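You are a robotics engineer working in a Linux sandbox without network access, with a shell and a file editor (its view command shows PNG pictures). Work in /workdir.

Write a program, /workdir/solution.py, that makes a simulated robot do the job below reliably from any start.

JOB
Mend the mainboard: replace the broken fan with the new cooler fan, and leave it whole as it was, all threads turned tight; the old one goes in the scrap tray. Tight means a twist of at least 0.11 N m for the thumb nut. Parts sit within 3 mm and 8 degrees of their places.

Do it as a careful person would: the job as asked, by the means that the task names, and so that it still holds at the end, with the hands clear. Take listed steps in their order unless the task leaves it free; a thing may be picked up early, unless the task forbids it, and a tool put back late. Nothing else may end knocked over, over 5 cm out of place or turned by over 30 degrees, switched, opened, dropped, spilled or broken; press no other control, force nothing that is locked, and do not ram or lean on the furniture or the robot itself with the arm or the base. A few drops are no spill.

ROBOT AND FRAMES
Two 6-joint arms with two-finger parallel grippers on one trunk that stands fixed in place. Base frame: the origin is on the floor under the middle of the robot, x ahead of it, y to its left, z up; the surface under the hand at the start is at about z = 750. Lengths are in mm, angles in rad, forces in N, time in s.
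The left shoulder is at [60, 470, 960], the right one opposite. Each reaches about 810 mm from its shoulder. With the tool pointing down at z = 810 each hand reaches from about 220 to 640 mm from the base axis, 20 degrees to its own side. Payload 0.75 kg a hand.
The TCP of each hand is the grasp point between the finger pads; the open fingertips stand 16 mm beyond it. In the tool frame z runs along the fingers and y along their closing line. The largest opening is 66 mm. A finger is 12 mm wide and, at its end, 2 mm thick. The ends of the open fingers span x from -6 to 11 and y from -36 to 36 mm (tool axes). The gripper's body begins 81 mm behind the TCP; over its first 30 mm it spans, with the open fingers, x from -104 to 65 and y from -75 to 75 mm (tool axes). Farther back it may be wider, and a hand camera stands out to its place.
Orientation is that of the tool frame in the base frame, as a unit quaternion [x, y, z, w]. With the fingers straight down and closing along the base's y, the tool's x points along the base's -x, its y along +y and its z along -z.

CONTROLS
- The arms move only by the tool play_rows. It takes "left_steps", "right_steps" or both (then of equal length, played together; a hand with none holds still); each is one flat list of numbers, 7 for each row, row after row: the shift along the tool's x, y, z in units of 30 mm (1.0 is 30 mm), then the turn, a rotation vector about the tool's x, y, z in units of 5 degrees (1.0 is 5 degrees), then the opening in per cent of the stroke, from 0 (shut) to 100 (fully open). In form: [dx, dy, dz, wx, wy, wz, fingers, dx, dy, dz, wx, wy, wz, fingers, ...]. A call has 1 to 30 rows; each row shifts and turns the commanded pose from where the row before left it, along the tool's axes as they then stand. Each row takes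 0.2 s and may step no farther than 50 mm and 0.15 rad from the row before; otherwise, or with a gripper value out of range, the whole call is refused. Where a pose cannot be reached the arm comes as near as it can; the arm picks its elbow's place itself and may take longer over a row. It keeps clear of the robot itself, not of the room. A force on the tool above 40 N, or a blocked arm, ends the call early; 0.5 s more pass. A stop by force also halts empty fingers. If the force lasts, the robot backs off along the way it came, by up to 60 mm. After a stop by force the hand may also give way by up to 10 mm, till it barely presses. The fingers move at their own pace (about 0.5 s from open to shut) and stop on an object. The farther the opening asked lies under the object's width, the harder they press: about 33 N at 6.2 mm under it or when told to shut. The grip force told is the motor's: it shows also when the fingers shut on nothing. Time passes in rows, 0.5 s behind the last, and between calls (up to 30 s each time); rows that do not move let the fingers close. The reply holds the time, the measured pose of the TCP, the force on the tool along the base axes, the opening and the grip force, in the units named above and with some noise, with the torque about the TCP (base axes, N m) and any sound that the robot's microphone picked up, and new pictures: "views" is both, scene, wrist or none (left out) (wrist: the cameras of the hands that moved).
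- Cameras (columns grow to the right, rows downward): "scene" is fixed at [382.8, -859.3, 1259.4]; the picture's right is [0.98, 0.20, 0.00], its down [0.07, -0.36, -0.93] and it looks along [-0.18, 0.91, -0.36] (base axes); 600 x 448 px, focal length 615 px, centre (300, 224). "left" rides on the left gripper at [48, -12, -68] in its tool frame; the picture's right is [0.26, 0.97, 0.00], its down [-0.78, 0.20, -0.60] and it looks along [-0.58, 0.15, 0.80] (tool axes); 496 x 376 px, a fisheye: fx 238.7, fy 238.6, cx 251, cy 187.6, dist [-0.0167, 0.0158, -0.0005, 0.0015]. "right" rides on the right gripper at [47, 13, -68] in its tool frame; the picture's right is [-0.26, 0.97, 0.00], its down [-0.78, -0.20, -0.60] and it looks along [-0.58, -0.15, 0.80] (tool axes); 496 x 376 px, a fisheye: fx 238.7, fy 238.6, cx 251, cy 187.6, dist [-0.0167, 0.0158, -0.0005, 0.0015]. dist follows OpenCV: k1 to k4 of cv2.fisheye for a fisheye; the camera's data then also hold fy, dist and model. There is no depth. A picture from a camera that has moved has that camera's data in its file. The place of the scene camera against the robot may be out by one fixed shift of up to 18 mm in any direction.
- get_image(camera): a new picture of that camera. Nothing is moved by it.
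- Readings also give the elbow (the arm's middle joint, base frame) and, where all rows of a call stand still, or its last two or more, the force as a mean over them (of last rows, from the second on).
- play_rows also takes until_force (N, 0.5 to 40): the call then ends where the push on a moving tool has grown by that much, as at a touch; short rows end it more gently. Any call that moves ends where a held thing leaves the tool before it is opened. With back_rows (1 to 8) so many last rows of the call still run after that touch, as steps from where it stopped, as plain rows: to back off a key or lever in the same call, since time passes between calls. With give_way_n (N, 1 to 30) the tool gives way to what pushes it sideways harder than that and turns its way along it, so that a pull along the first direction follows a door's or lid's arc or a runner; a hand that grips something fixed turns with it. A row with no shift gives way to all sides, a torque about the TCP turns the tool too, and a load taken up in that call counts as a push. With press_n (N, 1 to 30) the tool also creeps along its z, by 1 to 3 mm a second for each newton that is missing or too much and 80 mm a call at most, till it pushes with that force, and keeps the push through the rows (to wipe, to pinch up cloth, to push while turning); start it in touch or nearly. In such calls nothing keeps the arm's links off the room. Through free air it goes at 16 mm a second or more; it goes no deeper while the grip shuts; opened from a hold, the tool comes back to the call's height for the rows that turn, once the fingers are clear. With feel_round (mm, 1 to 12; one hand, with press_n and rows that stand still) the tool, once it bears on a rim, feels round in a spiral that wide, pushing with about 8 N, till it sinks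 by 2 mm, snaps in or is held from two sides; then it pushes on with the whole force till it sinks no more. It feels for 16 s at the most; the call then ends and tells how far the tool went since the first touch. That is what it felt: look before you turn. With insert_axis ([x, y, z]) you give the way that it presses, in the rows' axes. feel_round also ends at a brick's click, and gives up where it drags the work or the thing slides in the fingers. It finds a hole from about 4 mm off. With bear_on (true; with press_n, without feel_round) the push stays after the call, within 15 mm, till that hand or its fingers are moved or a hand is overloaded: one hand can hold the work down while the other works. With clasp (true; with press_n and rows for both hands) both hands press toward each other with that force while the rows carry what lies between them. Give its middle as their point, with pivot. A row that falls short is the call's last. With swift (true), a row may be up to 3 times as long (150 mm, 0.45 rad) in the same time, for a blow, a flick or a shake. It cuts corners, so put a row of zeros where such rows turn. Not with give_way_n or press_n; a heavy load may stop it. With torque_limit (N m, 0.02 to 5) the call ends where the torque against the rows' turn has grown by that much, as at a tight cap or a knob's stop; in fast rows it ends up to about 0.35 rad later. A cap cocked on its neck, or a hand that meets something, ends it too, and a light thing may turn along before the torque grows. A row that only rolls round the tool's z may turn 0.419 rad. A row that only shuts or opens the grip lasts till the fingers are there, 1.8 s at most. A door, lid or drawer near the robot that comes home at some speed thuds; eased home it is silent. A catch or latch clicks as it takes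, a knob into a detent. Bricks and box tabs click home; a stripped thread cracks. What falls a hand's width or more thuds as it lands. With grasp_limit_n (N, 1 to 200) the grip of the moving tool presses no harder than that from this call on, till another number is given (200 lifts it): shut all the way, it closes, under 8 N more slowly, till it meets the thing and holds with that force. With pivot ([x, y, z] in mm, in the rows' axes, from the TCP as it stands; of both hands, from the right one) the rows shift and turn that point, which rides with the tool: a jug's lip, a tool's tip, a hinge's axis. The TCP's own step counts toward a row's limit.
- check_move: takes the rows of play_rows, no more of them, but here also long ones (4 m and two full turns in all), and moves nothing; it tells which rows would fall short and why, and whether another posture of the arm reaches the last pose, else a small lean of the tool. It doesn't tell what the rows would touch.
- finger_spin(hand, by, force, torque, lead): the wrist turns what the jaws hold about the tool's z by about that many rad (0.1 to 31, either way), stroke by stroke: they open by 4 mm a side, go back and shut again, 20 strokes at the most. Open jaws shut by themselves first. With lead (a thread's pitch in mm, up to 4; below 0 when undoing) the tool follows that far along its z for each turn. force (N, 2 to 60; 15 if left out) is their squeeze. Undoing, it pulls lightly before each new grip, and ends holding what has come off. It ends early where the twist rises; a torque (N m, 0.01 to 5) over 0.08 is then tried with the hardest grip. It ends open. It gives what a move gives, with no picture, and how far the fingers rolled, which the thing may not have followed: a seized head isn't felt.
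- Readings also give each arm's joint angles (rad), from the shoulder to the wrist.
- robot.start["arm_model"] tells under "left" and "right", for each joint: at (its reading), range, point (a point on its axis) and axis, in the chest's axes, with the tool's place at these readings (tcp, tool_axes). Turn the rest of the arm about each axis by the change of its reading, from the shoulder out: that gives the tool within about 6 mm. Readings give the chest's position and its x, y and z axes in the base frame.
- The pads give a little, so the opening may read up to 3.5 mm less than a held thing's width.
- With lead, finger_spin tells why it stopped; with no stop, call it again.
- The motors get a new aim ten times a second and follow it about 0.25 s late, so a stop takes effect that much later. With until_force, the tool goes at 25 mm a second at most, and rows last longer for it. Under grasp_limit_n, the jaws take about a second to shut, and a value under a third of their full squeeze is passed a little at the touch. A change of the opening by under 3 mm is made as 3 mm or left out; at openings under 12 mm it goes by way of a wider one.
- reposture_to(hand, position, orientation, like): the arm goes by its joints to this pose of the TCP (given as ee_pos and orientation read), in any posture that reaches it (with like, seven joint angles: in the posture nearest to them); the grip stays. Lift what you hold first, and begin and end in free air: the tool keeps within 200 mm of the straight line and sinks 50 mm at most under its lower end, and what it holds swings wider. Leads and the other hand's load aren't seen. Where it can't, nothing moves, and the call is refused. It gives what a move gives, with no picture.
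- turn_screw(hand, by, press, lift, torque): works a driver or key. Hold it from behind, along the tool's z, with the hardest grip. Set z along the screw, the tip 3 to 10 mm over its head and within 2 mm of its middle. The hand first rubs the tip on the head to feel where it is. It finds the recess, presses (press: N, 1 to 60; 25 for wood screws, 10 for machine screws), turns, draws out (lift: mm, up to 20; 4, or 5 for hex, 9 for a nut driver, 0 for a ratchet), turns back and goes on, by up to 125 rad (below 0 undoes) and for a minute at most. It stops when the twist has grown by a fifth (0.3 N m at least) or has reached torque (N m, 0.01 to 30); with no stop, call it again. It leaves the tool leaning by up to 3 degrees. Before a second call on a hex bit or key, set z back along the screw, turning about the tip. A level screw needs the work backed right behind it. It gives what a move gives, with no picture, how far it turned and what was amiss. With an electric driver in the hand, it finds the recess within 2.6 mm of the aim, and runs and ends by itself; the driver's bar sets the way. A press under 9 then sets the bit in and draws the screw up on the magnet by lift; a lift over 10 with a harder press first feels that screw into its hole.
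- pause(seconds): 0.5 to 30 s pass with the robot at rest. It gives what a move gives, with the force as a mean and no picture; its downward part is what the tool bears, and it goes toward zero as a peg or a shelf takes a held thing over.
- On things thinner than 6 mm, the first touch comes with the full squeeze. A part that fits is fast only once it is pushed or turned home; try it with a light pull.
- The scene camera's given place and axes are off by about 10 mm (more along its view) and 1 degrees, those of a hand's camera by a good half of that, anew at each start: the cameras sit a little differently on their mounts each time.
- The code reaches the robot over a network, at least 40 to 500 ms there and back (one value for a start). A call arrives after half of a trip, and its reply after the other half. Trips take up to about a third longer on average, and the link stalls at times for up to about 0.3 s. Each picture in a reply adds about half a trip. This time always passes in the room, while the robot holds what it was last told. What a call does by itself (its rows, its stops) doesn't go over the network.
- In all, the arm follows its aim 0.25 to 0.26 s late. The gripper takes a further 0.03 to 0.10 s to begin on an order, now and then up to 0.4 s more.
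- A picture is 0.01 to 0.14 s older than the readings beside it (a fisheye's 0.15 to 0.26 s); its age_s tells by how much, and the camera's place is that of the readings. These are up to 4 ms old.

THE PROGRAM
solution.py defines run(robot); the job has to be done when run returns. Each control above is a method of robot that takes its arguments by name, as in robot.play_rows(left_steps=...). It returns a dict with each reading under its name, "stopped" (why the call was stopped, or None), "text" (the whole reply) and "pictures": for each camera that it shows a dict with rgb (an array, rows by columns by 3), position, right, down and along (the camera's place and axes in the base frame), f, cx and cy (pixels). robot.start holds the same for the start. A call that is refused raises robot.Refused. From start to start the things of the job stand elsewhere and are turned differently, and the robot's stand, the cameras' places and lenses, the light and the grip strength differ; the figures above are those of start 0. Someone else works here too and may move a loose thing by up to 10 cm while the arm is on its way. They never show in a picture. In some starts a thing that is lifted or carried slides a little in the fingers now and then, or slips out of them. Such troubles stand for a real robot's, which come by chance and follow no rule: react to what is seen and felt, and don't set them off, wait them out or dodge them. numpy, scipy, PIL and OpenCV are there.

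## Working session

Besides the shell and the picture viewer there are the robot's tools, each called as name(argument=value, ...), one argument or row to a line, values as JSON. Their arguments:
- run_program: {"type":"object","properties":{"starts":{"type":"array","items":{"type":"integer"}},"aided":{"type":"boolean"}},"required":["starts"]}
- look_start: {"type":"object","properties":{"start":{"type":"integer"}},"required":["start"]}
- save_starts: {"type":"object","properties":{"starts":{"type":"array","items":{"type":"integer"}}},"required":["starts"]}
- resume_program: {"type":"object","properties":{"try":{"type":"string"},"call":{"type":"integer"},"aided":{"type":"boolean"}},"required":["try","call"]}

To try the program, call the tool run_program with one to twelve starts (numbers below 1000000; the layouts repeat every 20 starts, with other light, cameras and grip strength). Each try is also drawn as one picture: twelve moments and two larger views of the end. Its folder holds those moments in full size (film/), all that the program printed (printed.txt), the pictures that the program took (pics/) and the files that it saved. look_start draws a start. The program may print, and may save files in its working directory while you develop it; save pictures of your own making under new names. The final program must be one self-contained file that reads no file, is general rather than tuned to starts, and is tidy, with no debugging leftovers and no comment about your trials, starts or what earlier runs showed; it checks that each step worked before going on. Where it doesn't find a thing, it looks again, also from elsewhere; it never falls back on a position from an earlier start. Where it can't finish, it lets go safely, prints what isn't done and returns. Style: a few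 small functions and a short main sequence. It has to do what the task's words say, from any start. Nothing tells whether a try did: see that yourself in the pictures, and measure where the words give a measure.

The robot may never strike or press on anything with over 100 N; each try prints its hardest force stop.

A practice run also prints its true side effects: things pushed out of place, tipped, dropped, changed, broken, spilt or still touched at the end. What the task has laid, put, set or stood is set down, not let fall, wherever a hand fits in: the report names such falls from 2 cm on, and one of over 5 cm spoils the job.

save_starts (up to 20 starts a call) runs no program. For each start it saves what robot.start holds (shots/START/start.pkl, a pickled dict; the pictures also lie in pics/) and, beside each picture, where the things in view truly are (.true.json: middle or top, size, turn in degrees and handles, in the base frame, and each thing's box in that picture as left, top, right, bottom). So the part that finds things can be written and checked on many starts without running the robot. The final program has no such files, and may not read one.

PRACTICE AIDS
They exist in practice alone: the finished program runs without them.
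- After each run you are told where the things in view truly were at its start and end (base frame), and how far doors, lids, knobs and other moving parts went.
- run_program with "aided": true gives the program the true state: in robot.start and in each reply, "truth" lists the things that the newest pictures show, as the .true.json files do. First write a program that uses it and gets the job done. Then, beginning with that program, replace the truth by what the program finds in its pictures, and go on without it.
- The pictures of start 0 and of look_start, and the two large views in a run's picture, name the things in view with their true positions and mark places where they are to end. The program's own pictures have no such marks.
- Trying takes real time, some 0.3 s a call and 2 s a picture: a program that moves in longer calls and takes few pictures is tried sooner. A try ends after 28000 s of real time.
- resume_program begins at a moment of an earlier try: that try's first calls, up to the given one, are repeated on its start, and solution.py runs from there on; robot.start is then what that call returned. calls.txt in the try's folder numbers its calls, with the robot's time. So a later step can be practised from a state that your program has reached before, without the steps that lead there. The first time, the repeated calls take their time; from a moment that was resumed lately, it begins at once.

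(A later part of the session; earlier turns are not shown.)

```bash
            trays = (search_tray(*sight) for sight in self.views_round(upright(*MIDDLE + (60, 180), 0), 320))
            self.tray = next((tray for tray in trays if tray is not None), None)
        if self.tray is None:
            raise Trouble("the scrap tray is not to be seen")

    def room(self, part, place, grip):
        """How far the open hand stays from the other things when it grips a part at this place."""
        hand = apply(place @ grip, np.vstack([*fingers(part.opening), GRIPPER]))
        boxes = [(self.board @ pose((x, y, 0)), size) for x, y, *size in BOARD_BOXES]
        boxes += [(other.place, (other.half, other.half, other.height)) for other in self.lying(part)]
        if self.tray is not None and apart(self.tray, place) > 50:
            boxes.append((self.tray, (65, 60, 30)))
        return min((np.c_[abs(P[:, :2]), P[:, 2]] - size).max(1).min()
                   for P, size in ((apply(inv(T), hand), size) for T, size in boxes))

    def works(self, arm, part, place, grip):
        return self.room(part, place, grip) > 2 and arm.reaches(place @ grip)

    def grips(self, arm, part, place):
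        """The grips with which this arm can take a part there, the plainest and roomiest first."""
        choice = [(min(self.room(part, place, part.grip(yaw, lean)), 7) - 8 * abs(lean) - abs(yaw) / 2, yaw, lean)
                  for yaw in np.radians([0, 90, -90, 180]) for lean in (0, .2, -.2, .4, -.4, .6, -.6)]
        grips = (part.grip(yaw, lean) for _, yaw, lean in sorted(choice, reverse=True))
        return (grip for grip in grips if self.works(arm, part, place, grip))

    def free_places(self, arm, part, wish):
        """Bare places for a part near a wished one, turned like the board."""
        for shift in ROUND_ABOUT[:3]:
            view = look_at(self.use(arm), np.r_[wish + shift, TABLE], 320)
            for spot in [] if view is None else bare_spots(view, wish, part.half + 14):
                place = upright(*spot, self.board[2, 3], yaw_of(self.board))
                if spot[0] > 240 and all(apart(place, other.place) > other.half + part.half + 24 for other in self.lying()):
                    yield place
E
cat > src/g_handling.py <<'E'


# ---------------------------------------------------------------- taking and setting down

def see_load(arm, view, depth=2.0):
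    """Measure how the part sits in the fingers; its depth in them is known to within `depth`."""
    part = arm.load
    spread = [3, 3, depth, .01, .04, 1e-4] if part.round else [3, 3, depth, .02, .1, .03]
    seen = fit_part(view, part, view.tool @ arm.held, spread, tries=30)
    if seen is None:
        raise Mishap(f"the {part.name} does not sit well in the fingers")
    arm.held = inv(view.tool) @ seen


def shut_on(arm, part, place):
    """Shut the fingers on a part that stands at this place."""
    held = inv(arm.tool) @ place
    arm.jaws(0)
    log('shut', part.name, arm.width, arm.reply[arm.side + '_grip_force'], 'call', CALLS[0])
    if not arm.grips(part):
        raise Mishap(f"the fingers missed the {part.name}")
    arm.load, arm.held = part, pose((0, -held[1, 3], 0)) @ held


def take_from_bench(bench, arm, part, grip):
    bench.use(arm).opening = part.opening
    for height in (CLEAR - (part.place @ grip)[2, 3], 35):
        before = part.place
        arm.travel(raised(before @ grip, height))
        if not bench.see_part(arm.look(), part, 120) or apart(before, part.place) > 12:
            raise Mishap(f"the {part.name} is not where it was")
    arm.settle(part.place @ grip, 1, 10)
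    shut_on(arm, part, part.place)
    arm.move(raised(arm.tool, 35), 10)
    see_load(arm, arm.look())


def over_seat(bench, arm, part):
    """Bring the hand over a part's seat and measure the board from there."""
    arm.travel(raised(bench.board @ part.seat @ part.grip(), CLEAR - TABLE - TIP - 3 - part.seat[2, 3]))
    view = arm.look()
    if arm.load:
        see_load(arm, view)
    bench.see_board(arm, view)
    return view


def take_from_stack(bench, arm, part, refuge):
    """Draw a part off its studs; `refuge` is where it is to be set down."""
    bench.use(arm).opening = part.opening
    over_seat(bench, arm, part)
    if part.threaded:
        place = unscrew(bench, arm, part)
    else:
        place = bench.board @ part.seat
        arm.settle(place @ part.grip(), .8, 10)
    shut_on(arm, part, place)
    part.seated, part.place = False, refuge
    arm.move(arm.tool @ arm.held @ pose((0, 0, bench.board[2, 3] + STUD_TOP + 10 - place[2, 3])) @ inv(arm.held), 4)
    view = arm.look()
    see_load(arm, view)
    bench.see_board(arm, view)


def set_down(bench, arm, place):
    """Lower the held part till it stands at this place, let go and see that it is there."""
    part = arm.load
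    arm.travel(raised(place @ inv(arm.held), 35))
    see_load(arm, arm.look())
    arm.settle(raised(place @ inv(arm.held), 6), 2, 10)
    arm.move(raised(place @ inv(arm.held), -5), 3, touching=True)
    standing = levelled(arm.tool @ arm.held)
    log('down', part.name, show(inv(place) @ standing), arm.reply[arm.side + '_contact_force'])
    if standing[2, 3] > place[2, 3] + 6:
        raise Mishap(f"something lies under the {part.name}")
    part.place = standing
    arm.let_go(part.opening)
    arm.move(raised(arm.tool, 38), 10)
    if not bench.see_part(arm.look(), part, 10):
        raise Mishap(f"the {part.name} is not where it was set down")


def shift(bench, part, wish, suits):
    """Move a part to a bare place near `wish` that suits, with whichever hand can."""
    for arm in (bench.right, bench.left):
        if part.seated:
            grips = [part.grip()] * (arm is bench.right)
        else:
            grips = list(bench.grips(arm, part, part.place))
        for place in bench.free_places(arm, part, wish) if grips else ():
            grip = next((grip for grip in grips if bench.works(arm, part, place, grip)), None)
            if grip is not None and suits(place):
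                log('shift', part.name, arm.side, show(place), show(grip))
                if part.seated:
                    take_from_stack(bench, arm, part, place)
                else:
                    take_from_bench(bench, arm, part, grip)
                return set_down(bench, arm, place)
    raise Trouble(f"there is no way to move the {part.name} to a free place")


# ---------------------------------------------------------------- studs and threads

ROLL = 2.75  # half a stroke of the wrist, rad
RISE = 4.6  # how high a nut stands over its seat when it has left the thread
TWIST = .17  # N m, with a margin over the 0.11 that count as tight


def foot_height(bench, arm):
    return (inv(bench.board) @ arm.tool @ arm.held)[2, 3]


def on_studs(bench, arm, height, aside=(0, 0)):
    """The tool's pose that puts the held part in line with its seat, its foot at this height."""
    return bench.board @ upright(*arm.load.seat[:2, 3] + aside, height) @ inv(arm.held)


def line_up(bench, arm, height, depth=2.0):
    """Hold the part in line with its studs, by a new look at both."""
    arm.settle(on_studs(bench, arm, height + 1.5), 1.5, 6)
    view = arm.look()
    see_load(arm, view, depth)
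    bench.see_board(arm, view)
    arm.settle(on_studs(bench, arm, height), .7, 6)


def slide_on(bench, arm, part):
    """Lower the held part over its studs onto its seat, feeling past every catch."""
    seat, height = part.seat[2, 3], STUD_TOP
    for attempt in range(6):
        line_up(bench, arm, height + 2)
        caught = 0
        while caught < 5:
            before = min(foot_height(bench, arm), STUD_TOP)
            if caught:
                aside = .25 * caught * np.array([np.cos(2.4 * caught), np.sin(2.4 * caught)])
                arm.play([arm.aim + arm.joints_for(on_studs(bench, arm, before, aside)) - arm.q] * 2)
            else:
                arm.move(on_studs(bench, arm, max(before - 6, seat - 2)), 3, touching=True)
            height = foot_height(bench, arm)
            log('  slide', caught, show(inv(bench.board @ part.seat) @ arm.tool @ arm.held), arm.reply[arm.side + '_contact_force'])
            if height < seat + 1.5 + attempt:
                return
            caught = 0 if height < before - 2 else caught + 1
    raise Mishap(f"the {part.name} does not go onto its studs")


def start_nut(bench, arm):
    """Set the held nut into the lead of its thread. A touch beside the bore tells how deep it sits in the fingers."""
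    arm.settle(on_studs(bench, arm, STUD_TOP + 3, (0, 3.5)), 1, 6)
    arm.move(on_studs(bench, arm, STUD_TOP - 4, (0, 3.5)), 2, touching=True)
    error = STUD_TOP - foot_height(bench, arm)
    log('  touch', error, arm.reply[arm.side + '_contact_force'])
    arm.held = arm.held @ pose((0, 0, error))
    for attempt in range(12):
        line_up(bench, arm, STUD_TOP + 1.5, .1)
        aside = .2 * np.sqrt(attempt) * np.array([np.cos(2.4 * attempt), np.sin(2.4 * attempt)])
        arm.move(on_studs(bench, arm, STUD_TOP - 5, aside), 2, touching=True)
        log('  peck', show(inv(bench.board @ arm.load.seat) @ arm.tool @ arm.held), arm.reply[arm.side + '_contact_force'])
        if foot_height(bench, arm) < STUD_TOP - 1.7:
            return
    raise Mishap("the thumb nut does not go onto its stud")


def round_nut(bench, arm, nut, roll):
    """With the wrist turned to `roll`, centre the open fingers round a nut on its stud. Returns its height over its seat."""
    arm.play([arm.eased(roll)], [nut.opening])
    view = arm.look()
    bench.see_board(arm, view)
    seat = bench.board @ nut.seat
    seen = fit_part(view, nut, raised(seat, RISE / 2), [.3, .3, 3, .005, .005, 1e-4], tries=8)
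    if seen is None:
        raise Mishap("the thumb nut is not on its stud")
    height = (inv(seat) @ seen)[2, 3]
    goal = raised(seat, np.clip(height, 0, RISE)) @ nut.grip()
    arm.settle(goal @ pose(turn=(0, 0, yaw_of(inv(goal) @ arm.tool))), 1, 10)
    log('nut at', height)
    return height


def unscrew(bench, arm, nut):
    """Turn a nut off its thread, and leave the open fingers round it. Returns its place."""
    spare = 3  # strokes to go on with once it is seen to be nearly off
    for _ in range(16):
        spare -= round_nut(bench, arm, nut, ROLL) > RISE - 1.3
        aim = arm.eased()
        arm.play([aim, aim, np.r_[aim[:5], -ROLL]], [nut.opening, 0, 0])
        arm.jaws(nut.opening)
        if not spare:
            round_nut(bench, arm, nut, 0.0)
            place = raised(bench.board @ nut.seat, RISE)
            return place @ pose(turn=(0, 0, yaw_of(inv(place @ nut.grip()) @ arm.tool) * -1))
    raise Trouble("a thumb nut does not come off")


def tighten(bench, arm, nut):
    """Turn a nut down its thread until it takes the full twist."""
    idle = []
    for _ in range(16):
        height = round_nut(bench, arm, nut, -ROLL)
        arm.jaws(0)
        step, twists = (2 * ROLL if height > 2.5 and idle else .5), [0, 0]
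        while arm.aim[5] < ROLL - .05 and min(twists[-2:]) < TWIST and len(twists) < 30:
            arm.play([arm.eased(min(arm.aim[5] + step, ROLL))])
            reading = arm.reply[arm.side + "_ft_torque"][2]
            log('  twist', arm.q[5], reading, 9 * (arm.aim - arm.q)[5], arm.width)
            if height > 2.5:
                idle.append(reading)
            twists.append(reading - np.median(idle or [0]))
            step = .1 if twists[-1] > TWIST / 2 else step
        arm.let_go(nut.opening)
        if min(twists[-2:]) >= TWIST and height < 2:
            return
    raise Trouble("a thumb nut does not get tight")
E
cat > src/h_job.py <<'E'


# ---------------------------------------------------------------- the job

def parking(bench):
    return apply(bench.board, (-10, -160, 0))[:2]


def lay_aside(bench, part):
    """Take a part off the stack and lay it on the bench."""
    bench.find_part(part)
    if part.seated:
        shift(bench, part, parking(bench), lambda place: True)


def scrap(bench, part):
    """Put a part in the scrap tray, handing it over on the bench if need be."""
    def grip_for_tray(place):
        goal = upright(*bench.tray[:2, 3], bench.board[2, 3] + TRAY_FLOOR, yaw_of(place))
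        grips = bench.grips(arm, part, place)
        return next((grip for grip in grips if bench.works(arm, part, goal, grip)), None)

    arm = bench.left
    bench.find_tray()
    bench.find_part(part)
    if not part.seated and apart(part.place, bench.tray) < 45:
        return
    if part.seated or grip_for_tray(part.place) is None:
        shift(bench, part, MIDDLE, lambda place: grip_for_tray(place) is not None)
    take_from_bench(bench, arm, part, grip_for_tray(part.place))
    floor = bench.board[2, 3] + TRAY_FLOOR
    arm.travel(upright(*bench.tray[:2, 3], CLEAR - TIP, yaw_of(part.place)) @ inv(arm.held))
    view = arm.look()
    bench.tray = fit_tray(view, bench.tray, [apply(view.tool @ arm.held, part.body)])
    if bench.tray is None:
        raise Mishap("the scrap tray is not where it was")
    set_down(bench, arm, upright(*bench.tray[:2, 3], floor, yaw_of(part.place)))


def put_on(bench, part):
    """Put a part on its seat, handing it over on the bench if need be."""
    def handy(place):
        return bench.works(arm, part, place, part.grip())

    arm = bench.right
    bench.find_part(part)
    if not part.seated:
        if not handy(part.place):
            shift(bench, part, MIDDLE if part.place[1, 3] > -100 else parking(bench), handy)
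        take_from_bench(bench, arm, part, part.grip())
        over_seat(bench, arm, part)
        if part.threaded:
            start_nut(bench, arm)
        else:
            slide_on(bench, arm, part)
        part.seated = True
        arm.let_go(part.opening)
    if part.threaded:
        tighten(bench, arm, part)
    check_seat(bench, arm, part)


def check_seat(bench, arm, part):
    arm.move(raised(arm.tool, CLEAR - arm.tool[2, 3]), 10)
    view = over_seat(bench, arm, part)
    seat = bench.board @ part.seat
    seen = fit_part(view, part, seat, [.5, .5, 3, .005, .005, 1e-4] if part.round else [.5, .5, 3, .05, .05, .02], 8)
    log('seat', part.name, None if seen is None else show(inv(seat) @ seen))
    if seen is None or norm(seen[:3, 3] - seat[:3, 3]) > 2.5:
        raise Trouble(f"the {part.name} does not sit on its seat")


def recover(bench):
    """After a mishap: empty the hands, take them up, and make sure of the board."""
    for arm in (bench.left, bench.right):
        part = arm.load
        if part and not arm.grips(part):
            arm.load, part.found = None, False
            part.place = upright(*arm.tool[:2, 3], bench.board[2, 3], yaw_of(arm.tool @ arm.held))
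            log('dropped', part.name, show(arm.tool))
        if not arm.load:
            arm.let_go(min(max(arm.width + 12, 30), STROKE))
        if arm.tool[2, 3] < CLEAR - 8:
            arm.move(raised(arm.tool, CLEAR - arm.tool[2, 3]), 6)
        if arm.load:
            set_down(bench, arm, part.place)
    if bench.board is None:
        bench.board = find_board(bench.use(bench.right))[1]


def persist(step, bench, part):
    """Do a step, beginning it again after each mishap."""
    for attempt in range(10):
        try:
            if attempt:
                recover(bench)
            checkpoint(bench, step, part)
            return step(bench, part)
        except Mishap as mishap:
            print(f"Trying again: {mishap}.")
            log('MISHAP', mishap, 'call', CALLS[0])
    raise Trouble(f"too many mishaps with the {part.name}")


def run(robot):
    bench = Bench(robot)
    steps = [(lay_aside, part) for part in bench.covers[::-1]] + [(scrap, bench.old_fan)]
    steps += [(put_on, part) for part in (bench.new_fan, *bench.covers)]
    bench.get_ready()
    bench.find_part(bench.new_fan)
    for step, part in steps:
        persist(step, bench, part)
    bench.use(bench.left)
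    bench.use(bench.right)
E
cat > dev/dbg.py <<'E'
import pickle, time, os, sys
np.set_printoptions(precision=2, suppress=True, linewidth=200)
_LOG = open('log.txt', 'w'); CALLS = [0]; NOW = [0.]; SHOTS = []
def show(T): return np.r_[T[:3, 3], np.degrees(turn_of(T))]
def log(*a):
    print('%4d' % NOW[0], *[round(float(x), 2) if isinstance(x, (float, np.floating)) else x for x in a], file=_LOG, flush=True)
def truth(reply, *names):
    return [(t['name'], t.get('centre', t.get('top')), t.get('yaw'), t.get('tilt')) for t in reply.get('truth', []) if not names or any(n in t['name'] for n in names)]
def words(r):
    return ' | '.join(l for l in r['text'].splitlines() if not l.startswith(('left_', 'right_', 'chest', 't:', 'truth', 'left joints', 'right joints')))[:600]
def checkpoint(bench, step, part):
    log('=====', step.__name__, part.name, 'call', CALLS[0])
    keep = [(A, A.__dict__.pop('robot'), A.__dict__.pop('reply')) for A in (bench.left, bench.right)]
    plain = lambda o: {k: v for k, v in o.__dict__.items() if k != 'load'}
    parts = [bench.old_fan, bench.new_fan, *bench.covers]
    pickle.dump(dict(left=plain(bench.left), right=plain(bench.right), board=bench.board, tray=bench.tray, parts=[(p.seated, p.place, p.found) for p in parts], step=step.__name__, part=parts.index(part), t=NOW[0]), open('cp%04d.pkl' % CALLS[0], 'wb'))
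    for A, r, reply in keep: A.robot, A.reply = r, reply
_read, _look, _run = Arm.read, Arm.look, run
def read(self, reply):
    if reply is not self.robot.start:
        CALLS[0] += 1; NOW[0] = reply['t']
        if words(reply): log('WORDS', words(reply))
    return _read(self, reply)
def look(self):
    v = _look(self)
    fr = sys._getframe(1)
    SHOTS.append(dict(tag=fr.f_code.co_name + '<' + fr.f_back.f_code.co_name, call=CALLS[0], side=self.side, pic={k: x for k, x in v.lens.items() if k != 'rgb'}, tool=v.tool, mount=self.mount, width=self.width, truth=self.reply.get('truth'), load=self.load and self.load.name, held=self.held))
    log('look', SHOTS[-1]['tag'], CALLS[0])
    return v
Arm.read, Arm.look = read, look
def run(robot):
    try: _run(robot)
    finally: pickle.dump(SHOTS, open('shots.pkl', 'wb'))
E
python3 build.py dev/dbg.py; python3 -m pyflakes solution.py 2>/dev/null | head; ls runs/018_start0/pics | tail -4; grep -n "" runs/018_start0/calls.txt | tail -2
```

```text
1077 lines
792_right.json
792_right.png
869_right.json
869_right.png
807:807 1136.5 s play_rows
808:808 1137.3 s play_rows
```

```bash
cd /workdir && ls && wc -l src/* dev/* && cat build.py && cat src/a_geometry.py src/b_models.py
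```

```text
build.py
dev
mont.py
pics
runs
shots
solution.py
src
start0
v
    60 src/a_geometry.py
    98 src/b_models.py
   204 src/c_vision.py
   192 src/d_arm.py
    46 src/e_calibrate.py
   115 src/f_bench.py
   214 src/g_handling.py
   114 src/h_job.py
     1 dev/X11.pkl
     1 dev/X8.pkl
     0 dev/b1.pkl
    26 dev/b1.py
     7 dev/b2.pkl
    98 dev/b2.py
   140 dev/b3.pkl
    52 dev/b3.py
    34 dev/b4.pkl
    58 dev/b4.py
    25 dev/base0.py
    33 dev/common.py
    33 dev/dbg.py
    18 dev/e1.py
    19 dev/e2.py
    22 dev/e3.py
    16 dev/e4.py
    55 dev/e5.py
    52 dev/e6.py
    27 dev/e7.py
    31 dev/f1.py
    30 dev/geo.py
    17 dev/j1.py
    35 dev/k1.py
     3 dev/k2.pkl
    45 dev/k2.py
    25 dev/lay.py
    17 dev/lib.py
    41 dev/m1.py
    14 dev/m2.py
     8 dev/s1.py
     3 dev/s2.py
    61 dev/t1.pkl
    40 dev/t1.py
    20 dev/t2.py
    33 dev/t3.py
    13 dev/t4.py
    15 dev/t5.py
    20 dev/t6.py
   112 dev/vis.py
    15 dev/zoom.py
  2358 total
import sys,glob
parts=sorted(glob.glob('/workdir/src/[a-y]_*.py'))
s=''.join(open(p).read() for p in parts)
for extra in sys.argv[1:]: s+='\n'+open(extra).read()
open('/workdir/solution.py','w').write(s.rstrip()+'\n')
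compile(s,'solution.py','exec');print(len(s.splitlines()),'lines')
"""Replace the mainboard's broken fan with the new one and build the stack up again."""
import cv2
import numpy as np
from scipy.ndimage import gaussian_filter1d
from scipy.optimize import least_squares
from scipy.spatial.transform import Rotation

inv, norm = np.linalg.inv, np.linalg.norm
TABLE = 750.0
DICE = np.random.default_rng(0)


class Trouble(Exception):
    """A step did not work and cannot be mended."""


class Mishap(Exception):
    """A part slipped or was not where it should be; the step begins again."""


# ---------------------------------------------------------------- poses

def pose(place=(0, 0, 0), turn=(0, 0, 0)):
    T = np.eye(4)
    T[:3, :3], T[:3, 3] = Rotation.from_rotvec(turn).as_matrix(), place
    return T


def upright(x, y, z, yaw=0.0):
    return pose((x, y, z), (0, 0, yaw))


def turn_of(T):
    return Rotation.from_matrix(T[:3, :3]).as_rotvec()


def yaw_of(T):
    return np.arctan2(T[1, 0] - T[0, 1], T[0, 0] + T[1, 1])


def raised(T, height):
    return pose((0, 0, height)) @ T


def levelled(T):
    return upright(*T[:3, 3], yaw_of(T))


def apart(A, B):
    return norm(A[:2, 3] - B[:2, 3])


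def apply(T, points):
    return np.asarray(points, float) @ T[:3, :3].T + T[:3, 3]


def hand_down(place, yaw=0.0, lean=0.0):
    """Tool pose with the fingers down, leaning about their closing line."""
    return upright(*place, yaw) @ pose(turn=(0, np.pi - lean, 0))


# ---------------------------------------------------------------- shapes of the things
# A shape is a table of edge points: x, y, outward normal, foot and top height,
# the colour direction in which the inside is brighter, and a flag for thin lines.

ANY, BRIGHT, GOLD = (0, 0, 0), (1, .5, 1), (1, .7, -.3)


def prism(x, y, half_x, half_y, radius, foot, top, tint=ANY, step=3.0):
    """Upright box with rounded corners; a foot of nan is not seen."""
    rows = []
    for angle in np.arange(4) * np.pi / 2:
        n = np.array([np.cos(angle), np.sin(angle)])
        t = np.array([-n[1], n[0]])
        out, half = abs(n) @ (half_x, half_y), abs(t) @ (half_x, half_y) - radius
        for s in np.linspace(-half, half, round(2 * half / step) + 2)[1:-1]:
            rows.append([*(out * n + s * t), *n])
        count = max(2, round(radius * 1.6 / step)) if radius else 0
        for k in range(count):
            d = np.cos((k + .5) * np.pi / 2 / count) * n + np.sin((k + .5) * np.pi / 2 / count) * t
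            rows.append([*((out - radius) * n + half * t + radius * d), *d])
    rest = [foot, top, *(np.array(tint) / max(norm(tint), 1)), 0]
    return np.c_[np.array(rows) + (x, y, 0, 0), np.tile(rest, (len(rows), 1))]


def disc(x, y, radius, foot, top, tint=ANY, step=1.0):
    return prism(x, y, radius, radius, radius, foot, top, tint, step)


def stripe(a, b, z, tint, count=20):
    t = np.subtract(b, a) / norm(np.subtract(b, a))
    rest = [-t[1], t[0], z, z, *(np.array(tint) / norm(tint)), 1]
    return np.c_[np.linspace(a, b, count), np.tile(rest, (count, 1))]


def block(half, radius, foot, top):
    """Corners of a square block with rounded edges."""
    outline = prism(0, 0, half, half, radius, foot, top, step=99)
    return np.vstack([outline[:, [0, 1, 4]], outline[:, [0, 1, 5]]])


# The mainboard on its mat, about the foot of the fan stack.
BOARD = np.vstack(
    [prism(.1, 0, 94.8, 99.75, 0, np.nan, 8.1, (-1, 0, 1), 5),
     prism(.2, 0, 84.8, 84.8, 0, 16.7, 17.4, (-1, -.4, -1), 5),
     prism(-3.95, -77.9, 26.1, 5.05, 0, np.nan, 30.8, BRIGHT),
     disc(-51.8, 0, 10.6, np.nan, 21.7, BRIGHT, 3),
     stripe((-72, -16), (-72, 66), 28.6, GOLD)]
    + [stripe((-60, y), (50, y), 23.75, GOLD) for y in (-65.9, -55.9)]
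    + [prism(x, y, 2.75, 2.8, 0, np.nan, 27.7, BRIGHT) for x in (-67.2, 55.6) for y in (-65.9, -55.9)]
    + [disc(-26 + 12.48 * k, 61.9, 3.35, 26.5, 26.5, BRIGHT, 3) for k in range(6)]
    + [prism(x, y, half, half, 0, 17.6, 19.1, (.5, -1, .3))
       for x, y, half in ((-54.75, -34.95, 8.9), (-53.25, 25.4, 4.4), (-52.8, 52.9, 6.95))]
    + [prism(74.9, y, 11.1, half, 0, top, top, BRIGHT) for y, half, top in
       ((-56, 7, 47.6), (-24, 16, 30.6), (9.9, 9, 45.6), (34.9, 9, 45.6), (57.9, 8, 33.6))])
# What stands in the hand's way on it: middle, half sizes and top.
BOARD_BOXES = ((0, 0, 95, 100, 18), (-4, -78, 26, 5, 31), (-6, -61, 64, 9, 28), (-72, 25, 5, 45, 29),
               (5, 55, 36, 12, 27), (75, 2, 11, 65, 48), (0, 0, 31, 31, 121))
STUDS, STUD_TOP = ((-20, 20), (20, -20)), 110.6
TRAY = np.vstack([prism(0, 0, 65, 60, 8, 0, 30, step=4), prism(0, 0, 62, 57, 5, 30, 30, step=4)])
TRAY_FLOOR = 4.0

# Corners round one finger with the jaws shut, and points of the gripper's body, in the tool frame.
TIP = 16.0
FINGER = np.array([(6, 0, TIP), (-4, 0, TIP), (6, 2, TIP), (-4, 2, TIP), (16, 8, -11), (-14, 0, -17), (25, 0, -38),
                   (25, 14, -38), (-25, 0, -50), (-25, 14, -50), (32, 0, -48), (32, 18, -48)], float)
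GRIPPER = np.array([(x, y, -81) for x in np.linspace(-104, 65, 6) for y in np.linspace(-75, 75, 5)]
                   + [(x, y, -60) for x in (35, 70) for y in (-35, 0, 35)])


def fingers(width):
    return [(FINGER + (0, width / 2, 0)) * (1, side, 1) for side in (1, -1)]


class Part:
    """A loose part. Its frame is the middle of its foot; `seat` is its place on the board."""

    def __init__(self, name, half, height, seat, hues=None, hue_radius=5.0, seated=True):
        self.name, self.half, self.height, self.seat = name, half, height, upright(*seat)
        self.hues, self.hue_radius = hues, hue_radius
        self.round, self.threaded = half < 20, "nut" in name
        self.opening = min(2 * half + 13, 64)
        self.body = block(half, 4, 0, height)
        self.seated, self.place, self.found = seated, None, False  # `place` is where it lies when off its seat
        if self.round:
            foot, bore = (2.8, 2.1) if self.threaded else (0, 2.7)
            lines = [disc(0, 0, half, foot, height), disc(0, 0, half, height, np.nan),
                     disc(0, 0, bore, height, height, step=.7)]
        else:
            lines = [prism(0, 0, half, half, 4, 0, height, step=2), disc(0, 0, 22.5, height, height, step=4)]
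            lines += [disc(x, y, 2.45, height, height) for x in (-20, 20) for y in (-20, 20)]
            lines += [disc(0, 0, 8.4, height, height, step=1.5)] * ("fan" in name)
        self.shape = np.vstack(lines)

    def grip(self, yaw=0.0, lean=0.0):
        """The tool's pose against the part, with the fingertips a little over its foot."""
        tips = max(2.5, .27 * self.height) + 5 * abs(np.sin(lean))
        return hand_down((0, 0, tips), yaw, lean) @ pose((0, 0, -TIP))
```

```bash
cd /workdir && cat src/c_vision.py src/d_arm.py
```

```text
# ---------------------------------------------------------------- seeing

class View:
    """A picture of a hand's camera, with the hand's pose at the time."""

    def __init__(self, picture, tool, mount, width):
        self.lens, self.image = picture, picture["rgb"].astype("f4")
        self.tool, self.camera = tool, tool @ mount
        self.to_camera = inv(self.camera)
        rows, columns = np.indices(self.image.shape[:2])
        dark_rim = np.hypot(columns - picture["cx"], rows - picture["cy"]) > 240
        self.whole = (~dark_rim).astype("u1")
        self.clear = self.without([apply(tool, finger) for finger in fingers(width)], self.whole, 3)

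    def pixels(self, points):
        P = apply(self.to_camera, points)
        r = np.hypot(P[..., 0], P[..., 1]) + 1e-9
        angle = np.arctan2(r, P[..., 2])
        scale = angle * np.polyval([*self.lens["dist"][::-1], 1], angle ** 2) / r
        return P[..., :2] * scale[..., None] * (self.lens["f"], self.lens["fy"]) + (self.lens["cx"], self.lens["cy"])

    def without(self, bodies, clear=None, margin=2):
        """Mask of the picture less what these convex bodies hide."""
        clear = (self.clear if clear is None else clear).copy()
        for body in bodies:
            hull = cv2.convexHull(self.pixels(body).round().astype("i4"))
            cv2.fillConvexPoly(clear, hull, 0)
            cv2.polylines(clear, [hull], True, 0, 2 * margin + 1)
        return clear

    def plan(self, centre, half, z, grain):
        """The plane at height z as seen from above: its points, colours and where it shows."""
        steps = np.arange(-half, half + grain / 2, grain)
        points = np.stack(np.meshgrid(centre[0] + steps, centre[1] + steps, [z], indexing="ij"), -1)[:, :, 0]
        uv = self.pixels(points)
        return points, sample(self.image, uv), sample(self.clear, uv) > 0

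    def edges(self, T, shape, reach, clear):
        """Outline points of a shape at T, and the picture's edges next to them."""
        eye = apply(inv(T), self.camera[:3, 3])
        front = ((eye[:2] - shape[:, :2]) * shape[:, 2:4]).sum(1) > 0
        P = np.c_[shape[:, :2], np.where(front, shape[:, 4], shape[:, 5])]
        shape, P = shape[~np.isnan(P[:, 2])], P[~np.isnan(P[:, 2])]
        uv = self.pixels(apply(T, P))
        along = self.pixels(apply(T, P + shape[:, [3, 2, 2]] * (-.1, .1, 0))) - uv
        along /= norm(along, axis=1, keepdims=True)
        across = along[:, ::-1] * (-1, 1)
        s = np.arange(-reach - 3, reach + 3.1, .5)
        line = uv[:, None] + s[:, None] * across[:, None]
        colours = sum(sample(self.image, line + k * along[:, None]) for k in (-1, 0, 1)) / 3
        slope = -2 * gaussian_filter1d(colours, 1.4, axis=1, order=1)
        lines = shape[:, 9] > 0
        slope[lines] = -6 * gaussian_filter1d(colours[lines], 2, axis=1, order=2)
        tint = shape[:, None, 6:9]
        e = np.where(tint.any(2), (slope * tint).sum(2), norm(slope, axis=2))
        peak = (e > np.roll(e, 1, 1)) & (e >= np.roll(e, -1, 1)) & (abs(s) <= reach)
        score = peak * e * np.exp(-.5 * (s / reach) ** 2)
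        i, j = np.arange(len(P)), score.argmax(1)
        a, b, c = e[i, j - 1], e[i, j], e[i, j + 1]
        shift = s[j] + .25 * (a - c) / np.minimum(a - 2 * b + c, -1e-6)
        shown = sample(clear, uv[:, None])[:, 0] > 0
        found = shown & (score[i, j] > 2.5)
        return P[found], (uv + shift[:, None] * across)[found], across[found], shown.sum()

    def fit(self, guess, shape, spread, reaches, clear):
        """Pose at which the shape's outline lies on the picture's edges, and the share of it that does."""
        x, firmness = np.zeros(6), np.diag(1 / np.square(spread))
        nudges = np.array([.05] * 3 + [5e-4] * 3)
        for reach in reaches:
            P, uv, across, shown = self.edges(guess @ pose(x[:3], x[3:]), shape, reach, clear)

            def miss(x):
                return ((self.pixels(apply(guess @ pose(x[:3], x[3:]), P)) - uv) * across).sum(1)

            start, first = x, miss(x)
            J = np.stack([miss(x + d) - first for d in np.diag(nudges)], 1) / nudges
            for width in np.geomspace(reach / 1.5, reach / 5, 6):
                r = first + J @ (x - start)
                w = 1 / (1 + (r / width) ** 2) ** 2 / (reach / 3) ** 2
                x = x - np.linalg.solve(J.T @ (w[:, None] * J) + firmness, J.T @ (w * r) + firmness @ x)
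        return guess @ pose(x[:3], x[3:]), (abs(miss(x)) < .7).sum() / max(shown, len(shape) / 5)


def sample(image, uv):
    return cv2.remap(image, uv[..., 0].astype("f4"), uv[..., 1].astype("f4"), cv2.INTER_LINEAR)


def largest_patch(points, mask):
    """Middle, side lengths and turn of the rectangle round the largest patch of a mask."""
    mask = cv2.morphologyEx(mask.astype("u1"), cv2.MORPH_CLOSE, np.ones((9, 9)))
    count, labels, stats, _ = cv2.connectedComponentsWithStats(mask)
    if count < 2:
        return (0, 0), (0, 0), 0
    middle, sides, degrees = cv2.minAreaRect(points[labels == 1 + stats[1:, 4].argmax()][:, :2].astype("f4"))
    return middle, sides, np.radians((degrees + 45) % 90 - 45)


def fit_board(view, guess, hidden=(), tries=5):
    """The board's pose near a guess, or None."""
    heat_sink, stack = block(31, 1, 18, 47.6), block(28, 8, 47, 118)
    for attempt in range(tries):
        T = guess @ pose(*DICE.normal(size=(2, 3)) * [[4, 4, 10], [.07, .07, .04]]) if attempt else guess
        for reaches in ((14, 10, 7, 5, 3), (3, 2, 1.5)):
            clear = view.without([apply(T, heat_sink), apply(T, stack), *hidden])
            T, share = view.fit(T, BOARD, [15, 15, 15, .1, .1, .1], reaches, clear)
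        if share > .7:
            log('  board', share, attempt, show(inv(guess) @ T))
            return T
    return None


def search_board(view):
    """The board's pose from the largest green patch of the picture, or None."""
    points, colours, shown = view.plan(view.tool[:2, 3], 400, TABLE + 17, 2)
    red, green, blue = np.moveaxis(colours, 2, 0)
    middle, sides, yaw = largest_patch(points, shown & (green > 1.25 * red + 5) & (green > 1.1 * blue))
    for quarter in (0, 1, -1, 2) if min(sides) > 100 else ():
        board = fit_board(view, upright(*middle, TABLE, yaw + quarter * np.pi / 2), tries=40)
        if board is not None:
            return board
    return None


def fit_tray(view, guess, hidden=()):
    """The tray's pose near a guess, or None."""
    T, share = view.fit(guess, TRAY, [15, 15, 2, .01, .01, .1], (14, 10, 7, 5, 3), view.without(hidden))
    floor = sample(view.image, view.pixels(apply(T, disc(0, 0, 45, 0, TRAY_FLOOR)[:, [0, 1, 5]]))[None])
    log('  tray', share, yellow(floor).mean(), show(T))
    return levelled(T) if share > .45 and yellow(floor).mean() > .25 else None


def yellow(colours):
    red, green, blue = np.moveaxis(colours, 2, 0)
    return (blue < .45 * red) & (green > .65 * red) & (green < 1.05 * red) & (red > 50)


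def search_tray(view, middle):
    """The tray's pose from the largest yellow patch of the picture, or None."""
    points, colours, shown = view.plan(middle, 280, TABLE + 20, 2)
    middle, sides, yaw = largest_patch(points, shown & yellow(colours))
    log('  yellow', middle, sides, yaw)
    for quarter in (0, 1) if 105 < min(sides) and max(sides) < 175 else ():
        tray = fit_tray(view, upright(*middle, TABLE, yaw + quarter * np.pi / 2))
        if tray is not None:
            return tray
    return None


def has_colour(view, part, T):
    """Whether the top of a part at T shows in the part's colour."""
    ring = apply(T, disc(0, 0, part.hue_radius, 0, part.height)[:, [0, 1, 5]])
    colour = np.median(sample(view.image, view.pixels(ring)[None]), 1, keepdims=True)
    hue, saturation, _ = cv2.cvtColor(colour, cv2.COLOR_RGB2HSV)[0, 0]
    log('    hue', part.name, hue, saturation)
    if part.hues is None:
        return saturation < .3
    return saturation > .15 and (hue - part.hues[0]) % 360 < part.hues[1] - part.hues[0]


def fit_part(view, part, guess, spread, tries=1):
    """A part's pose near a guess, or None."""
    best, best_share = None, .5
    for attempt in range(tries):
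        T = guess @ pose(*np.reshape(DICE.normal(size=6) * spread, (2, 3))) if attempt else guess
        T, share = view.fit(T, part.shape, spread, (6, 4, 3, 2, 1.5), view.whole)
        if share > best_share:
            best, best_share = T, share
        if share > .7:
            break
    log('  fit', part.name, share, best_share, attempt, None if best is None else show(inv(guess) @ best))
    return best if best is not None and has_colour(view, part, best) else None


def likely_places(view, part, near, reach):
    """Poses of a part lying about as high as `near` at which its outline matches the picture, the best first."""
    points, colours, shown = view.plan(near[:2, 3], reach + 35, near[2, 3] + part.height, 1)
    slope = (cv2.Sobel(colours, -1, 0, 1) + 1j * cv2.Sobel(colours, -1, 1, 0)) / 8
    field = shown * (slope ** 2).sum(2) / ((abs(slope) ** 2).sum(2) + 40)
    yaws = yaw_of(near) + np.radians([0] if part.round else np.arange(-45, 45, 5))
    scores = []
    for yaw in yaws:
        spot, normal = (part.shape[:, :4].copy().view(complex) * np.exp(1j * yaw)).T
        stencil = np.zeros((71, 71), complex)
        np.add.at(stencil, (35 + spot.real.round().astype(int), 35 + spot.imag.round().astype(int)), normal ** 2)
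        scores.append(sum(cv2.filter2D(f(field).astype("f4"), -1, f(stencil).astype("f4")) for f in (np.real, np.imag)))
    score, turn = np.max(scores, 0) / len(part.shape), np.argmax(scores, 0)
    peaks = np.argwhere((score == cv2.dilate(score, np.ones((15, 15)))) & (score > .3))
    log('  peaks', np.sort(score[tuple(peaks.T)])[::-1][:3])
    return [upright(*points[i, j, :2], near[2, 3], yaws[turn[i, j]])
            for i, j in sorted(peaks, key=lambda peak: -score[tuple(peak)])[:20]]


def bare_spots(view, wish, radius):
    """Points of the bench with this much bare wood round them; roomy ones near the wished one first."""
    points, colours, shown = view.plan(wish, 280, TABLE, 2)
    red, green, blue = np.moveaxis(cv2.blur(colours, (3, 3)) + 1, 2, 0)
    warmth = red / blue - 1
    wood = shown & (warmth > .1) & (warmth < 1.4) & (green < 1.02 * red) & (green > .62 * red)
    if wood.any():
        wood &= (red > .6 * np.median(red[wood])) & (warmth > .35 * np.median(warmth[wood]))
    room = 2 * cv2.distanceTransform(np.pad(wood, 1).astype("u1"), cv2.DIST_L2, 5)[1:-1:4, 1:-1:4]
    spots, room = points[::4, ::4][room > radius, :2], room[room > radius]
    return spots[np.argsort(norm(spots - wish, axis=1) - 5 * np.minimum(room, radius + 14))]

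# ---------------------------------------------------------------- the arms

JOINTS = [0, 1, 3, 4, 5, 6]
STROKE = 66.0
CLEAR = TABLE + 155  # height of the TCP on its way
BENT = .5  # least reading of the elbow; straighter than that the arm is hard to steer
FRICTION = np.array([2.0, 11.0, 8.0, 3.5, 5.0, 2.5]) / 1000  # how far a joint trails its aim, rad


class Arm:
    """One arm. Its poses are true ones: readings set right by the joint offsets that calibrate() finds."""

    def __init__(self, robot, side):
        self.robot, self.side = robot, side
        model, chest = robot.start["arm_model"][side], np.array(robot.start["chest position"])
        self.zero, self.range, points, axes = (np.array(model[k])[JOINTS] for k in ("at", "range", "point", "axis"))
        self.points, self.axes = points + chest, axes / norm(axes, axis=1, keepdims=True)
        self.rest = pose(chest + model["tcp"], turn_of(np.array(model["tool_axes"]).T))
        self.handed = np.sign(self.axes[5] @ self.rest[:3, 2])
        self.points[5], self.axes[5] = self.rest[:3, 3], self.handed * self.rest[:3, 2]
        self.offsets = np.zeros(6)
        self.read(robot.start)
        lens = robot.start["pictures"][side]
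        self.mount = inv(self.tool) @ pose(lens["position"], turn_of(np.c_[lens["right"], lens["down"], lens["along"]]))
        self.aim, self.sag, self.way, self.opening = self.q.copy(), np.zeros(6), np.zeros(6), STROKE
        self.load, self.held = None, None  # the part in the fingers, and its pose in the tool frame

    def chain(self, q):
        """Tool pose at these joint angles, and its Jacobian."""
        T, lines = np.eye(4), []
        for point, axis, angle in zip(self.points, self.axes, q - self.zero):
            lines.append((apply(T, point), T[:3, :3] @ axis))
            step = pose(turn=axis * angle)
            step[:3, 3] = point - step[:3, :3] @ point
            T = T @ step
        T, (points, axes) = T @ self.rest, np.swapaxes(lines, 0, 1)
        return T, np.c_[np.cross(axes, T[:3, 3] - points), axes].T

    def solve(self, goal, q):
        """Joint angles near q that give this pose, or None."""
        for _ in range(30):
            T, J = self.chain(q)
            error = np.r_[goal[:3, 3] - T[:3, 3], turn_of(goal @ inv(T))]
            if norm(error[:3]) < .01 and norm(error[3:]) < 1e-4:
                return q
            step = np.linalg.solve(J, error)
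            q = q + step * min(1, .4 / abs(step).max())
        return None

    def joints_for(self, goal):
        """Readings at which the tool is at this pose, or None if it is out of reach."""
        heading = np.arctan2(*(goal[:2, 3] - self.points[0, :2])[::-1]) * self.axes[0, 2]
        q = np.array([heading, .3, 1.5, 0, 1.3, 0])
        q[5] = self.handed * yaw_of(inv(self.chain(q)[0]) @ goal)
        q = self.solve(goal, q)
        if q is None:
            return None
        q = (q - self.offsets + np.pi) % (2 * np.pi) - np.pi
        within = (q > self.range[:, 0] + .12).all() and (q < self.range[:, 1] - .12).all()
        return q if within and q[2] > BENT else None

    def read(self, reply):
        """Take over a reply. The joint angles read coarsely, so the tool's pose refines them."""
        q = np.array(reply[self.side + "_joint angles"])[JOINTS]
        T, J = self.chain(q)
        told = pose(reply[self.side + "_ee_pos"], Rotation.from_quat(reply[self.side + "_orientation"]).as_rotvec())
        weights = np.array([8, 8, 8, 1600, 1600, 1600])
        error = weights * np.r_[told[:3, 3] - T[:3, 3], turn_of(told @ inv(T))]
        J = weights[:, None] * J
        self.q = q + np.linalg.solve(J.T @ J + 1800 ** 2 * np.eye(6), J.T @ error)
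        self.width, self.reply = reply[self.side + "_gripper_width"], reply
        return reply

    @property
    def tool(self):
        return self.chain(self.q + self.offsets)[0]

    def play(self, aims, openings=None, **options):
        """Lead the joints through these aims, a row or more for each."""
        path, rows = [self.aim], []
        for aim, self.opening in zip(aims, openings or [self.opening] * len(aims)):
            step = inv(self.chain(path[-1])[0]) @ self.chain(aim)[0]
            limit = .14 if (aim != path[-1])[:5].any() else .41
            count = int(max(norm(step[:3, 3]) / 45, norm(turn_of(step)) / limit, abs(aim - path[-1]).max() / .41)) + 1
            for q in np.linspace(path[-1], aim, count + 1)[1:]:
                step = inv(self.chain(path[-1])[0]) @ self.chain(q)[0]
                rows.append([*step[:3, 3] / 30, *np.degrees(turn_of(step)) / 5, 100 * self.opening / STROKE])
                path.append(q)
        for first in range(0, len(rows), 30):
            steps = {self.side + "_steps": np.round(rows[first:first + 30], 6).ravel().tolist()}
            self.read(self.robot.play_rows(**steps, **options))
            self.aim = path[min(first + 30, len(rows))]
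            if self.reply["stopped"]:
                self.aim, self.way = self.q.copy(), np.zeros(6)
                raise Mishap(self.reply["stopped"])
        if self.load and not self.grips(self.load):
            raise Mishap(f"the {self.load.name} has slipped")

    def grips(self, part):
        return abs(self.width + 1 - 2 * part.half) < 3

    def move(self, goal, pace=30.0, touching=False):
        """Go to a pose in a straight line, `pace` mm a row, leading each joint by its sag and friction."""
        end, start, before = self.joints_for(goal), self.tool, self.q
        if end is None:
            raise Mishap(f"the {self.side} hand cannot reach {goal[:3, 3].round()}")
        swing = abs(end - self.q)
        turning = swing[[0, 3, 5]].sum() + swing[[1, 2, 4]].max()
        count = int(max(norm(goal[:3, 3] - start[:3, 3]) / pace, turning / .1)) + 1
        aims, last = [], self.q
        for share in np.arange(1, count + 1) / count:
            q = self.q + share * (end - self.q) + self.offsets
            T = self.chain(q)[0]
            T[:3, 3] = start[:3, 3] + share * (goal[:3, 3] - start[:3, 3])
            straight = self.solve(T, q)
            q = (q if straight is None else straight) - self.offsets
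            moving = abs(q - last) > 4e-4
            self.way, last = np.where(moving, np.sign(q - last), self.way), np.where(moving, q, last)
            aims.append(q + self.sag + FRICTION * self.way)
        self.play(aims + aims[-1:])
        if not touching:
            slid = (self.q - before) * self.way > .002
            self.sag += .7 * slid * (self.aim - self.q - FRICTION * self.way - self.sag)

    def settle(self, goal, within=1.0, pace=30.0):
        """Go to a pose and make up for what the soft joints leave."""
        self.move(goal, pace)
        end = self.joints_for(goal)
        for count in range(12):
            T, J = self.chain(self.q + self.offsets)
            if norm(T[:3, 3] - goal[:3, 3]) < within and norm(turn_of(inv(T) @ goal)) < within / 50:
                break
            if norm(self.reply[self.side + "_contact_force"]) > 25:
                raise Mishap(f"something is in the {self.side} hand's way")
            error = end - self.q
            error *= abs(error) * np.maximum(norm(J[:3], axis=0), 60) > .5 * within
            way = np.where(error != 0, np.sign(error), self.way)
            self.play([self.aim + .7 * error + .6 * FRICTION * (way - self.way)] * 2)
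            self.way = way
        log('  settled', count, (self.tool - goal)[:3, 3])

    def travel(self, goal):
        """Go to a pose, over the top of the stack if it is more than a step aside."""
        if apart(self.tool, goal) > 15 or norm(turn_of(inv(self.tool) @ goal)) > .4:
            for T in (self.tool, goal):
                if T[2, 3] < CLEAR - 8:
                    self.move(raised(T, CLEAR - T[2, 3]))
        self.move(goal)

    def reaches(self, goal):
        """Whether the hand can come down to this pose and a little round it."""
        out = goal[:2, 3] - self.points[0, :2]
        far = pose((*8 * out / norm(out), 0)) @ goal
        return all(self.joints_for(T) is not None for T in (far, raised(far, CLEAR - goal[2, 3])))

    def eased(self, roll=None):
        """The aim that leaves no pull on the joints, so that they stay put; with the wrist turned to `roll`."""
        aim = self.aim - FRICTION * self.way
        self.way = np.zeros(6)
        return aim if roll is None else np.r_[aim[:5], roll]

    def jaws(self, opening):
        aim = self.eased()
        self.play([aim, aim], [self.opening, opening])

    def let_go(self, opening):
        """Stop pressing and open the fingers."""
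        self.load, self.way = None, np.zeros(6)
        self.play([self.q + self.sag] * 3, [self.opening, self.opening, opening])

    def look(self):
        self.play([self.eased()], views="wrist")
        return View(self.reply["pictures"][self.side], self.tool, self.mount, self.width)

    def calibrate(self, sights, board, nominal, board_known):
        """Joint offsets, camera mount and board pose from sights (readings, board in the camera)."""
        def unpack(x):
            return x[:6], pose(x[6:9]) @ nominal @ pose(turn=x[9:12]), board @ upright(*x[12:])

        def misfit(x):
            offsets, mount, place = unpack(x)
            errors = [inv(place) @ self.chain(q + offsets)[0] @ mount @ seen for q, seen in sights]
            return np.hstack([np.r_[E[:3, 3], 150 * turn_of(E)] / .3 for E in errors] + [x / spread])

        spread = np.array([.03, .01, .01, .08, .02, .05, 7, 3, 7, .01, .01, .01]
                          + ([1, 1, 1, .005] if board_known else [99, 99, 1, 1]))
        best = least_squares(misfit, np.zeros(16), x_scale=spread, loss="soft_l1", f_scale=2)
        self.offsets, self.mount, board = unpack(best.x)
        log('  calibration', np.degrees(self.offsets), best.x[6:9], np.median(abs(best.fun[:-16])), best.fun[:-16].std())
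        return board
```

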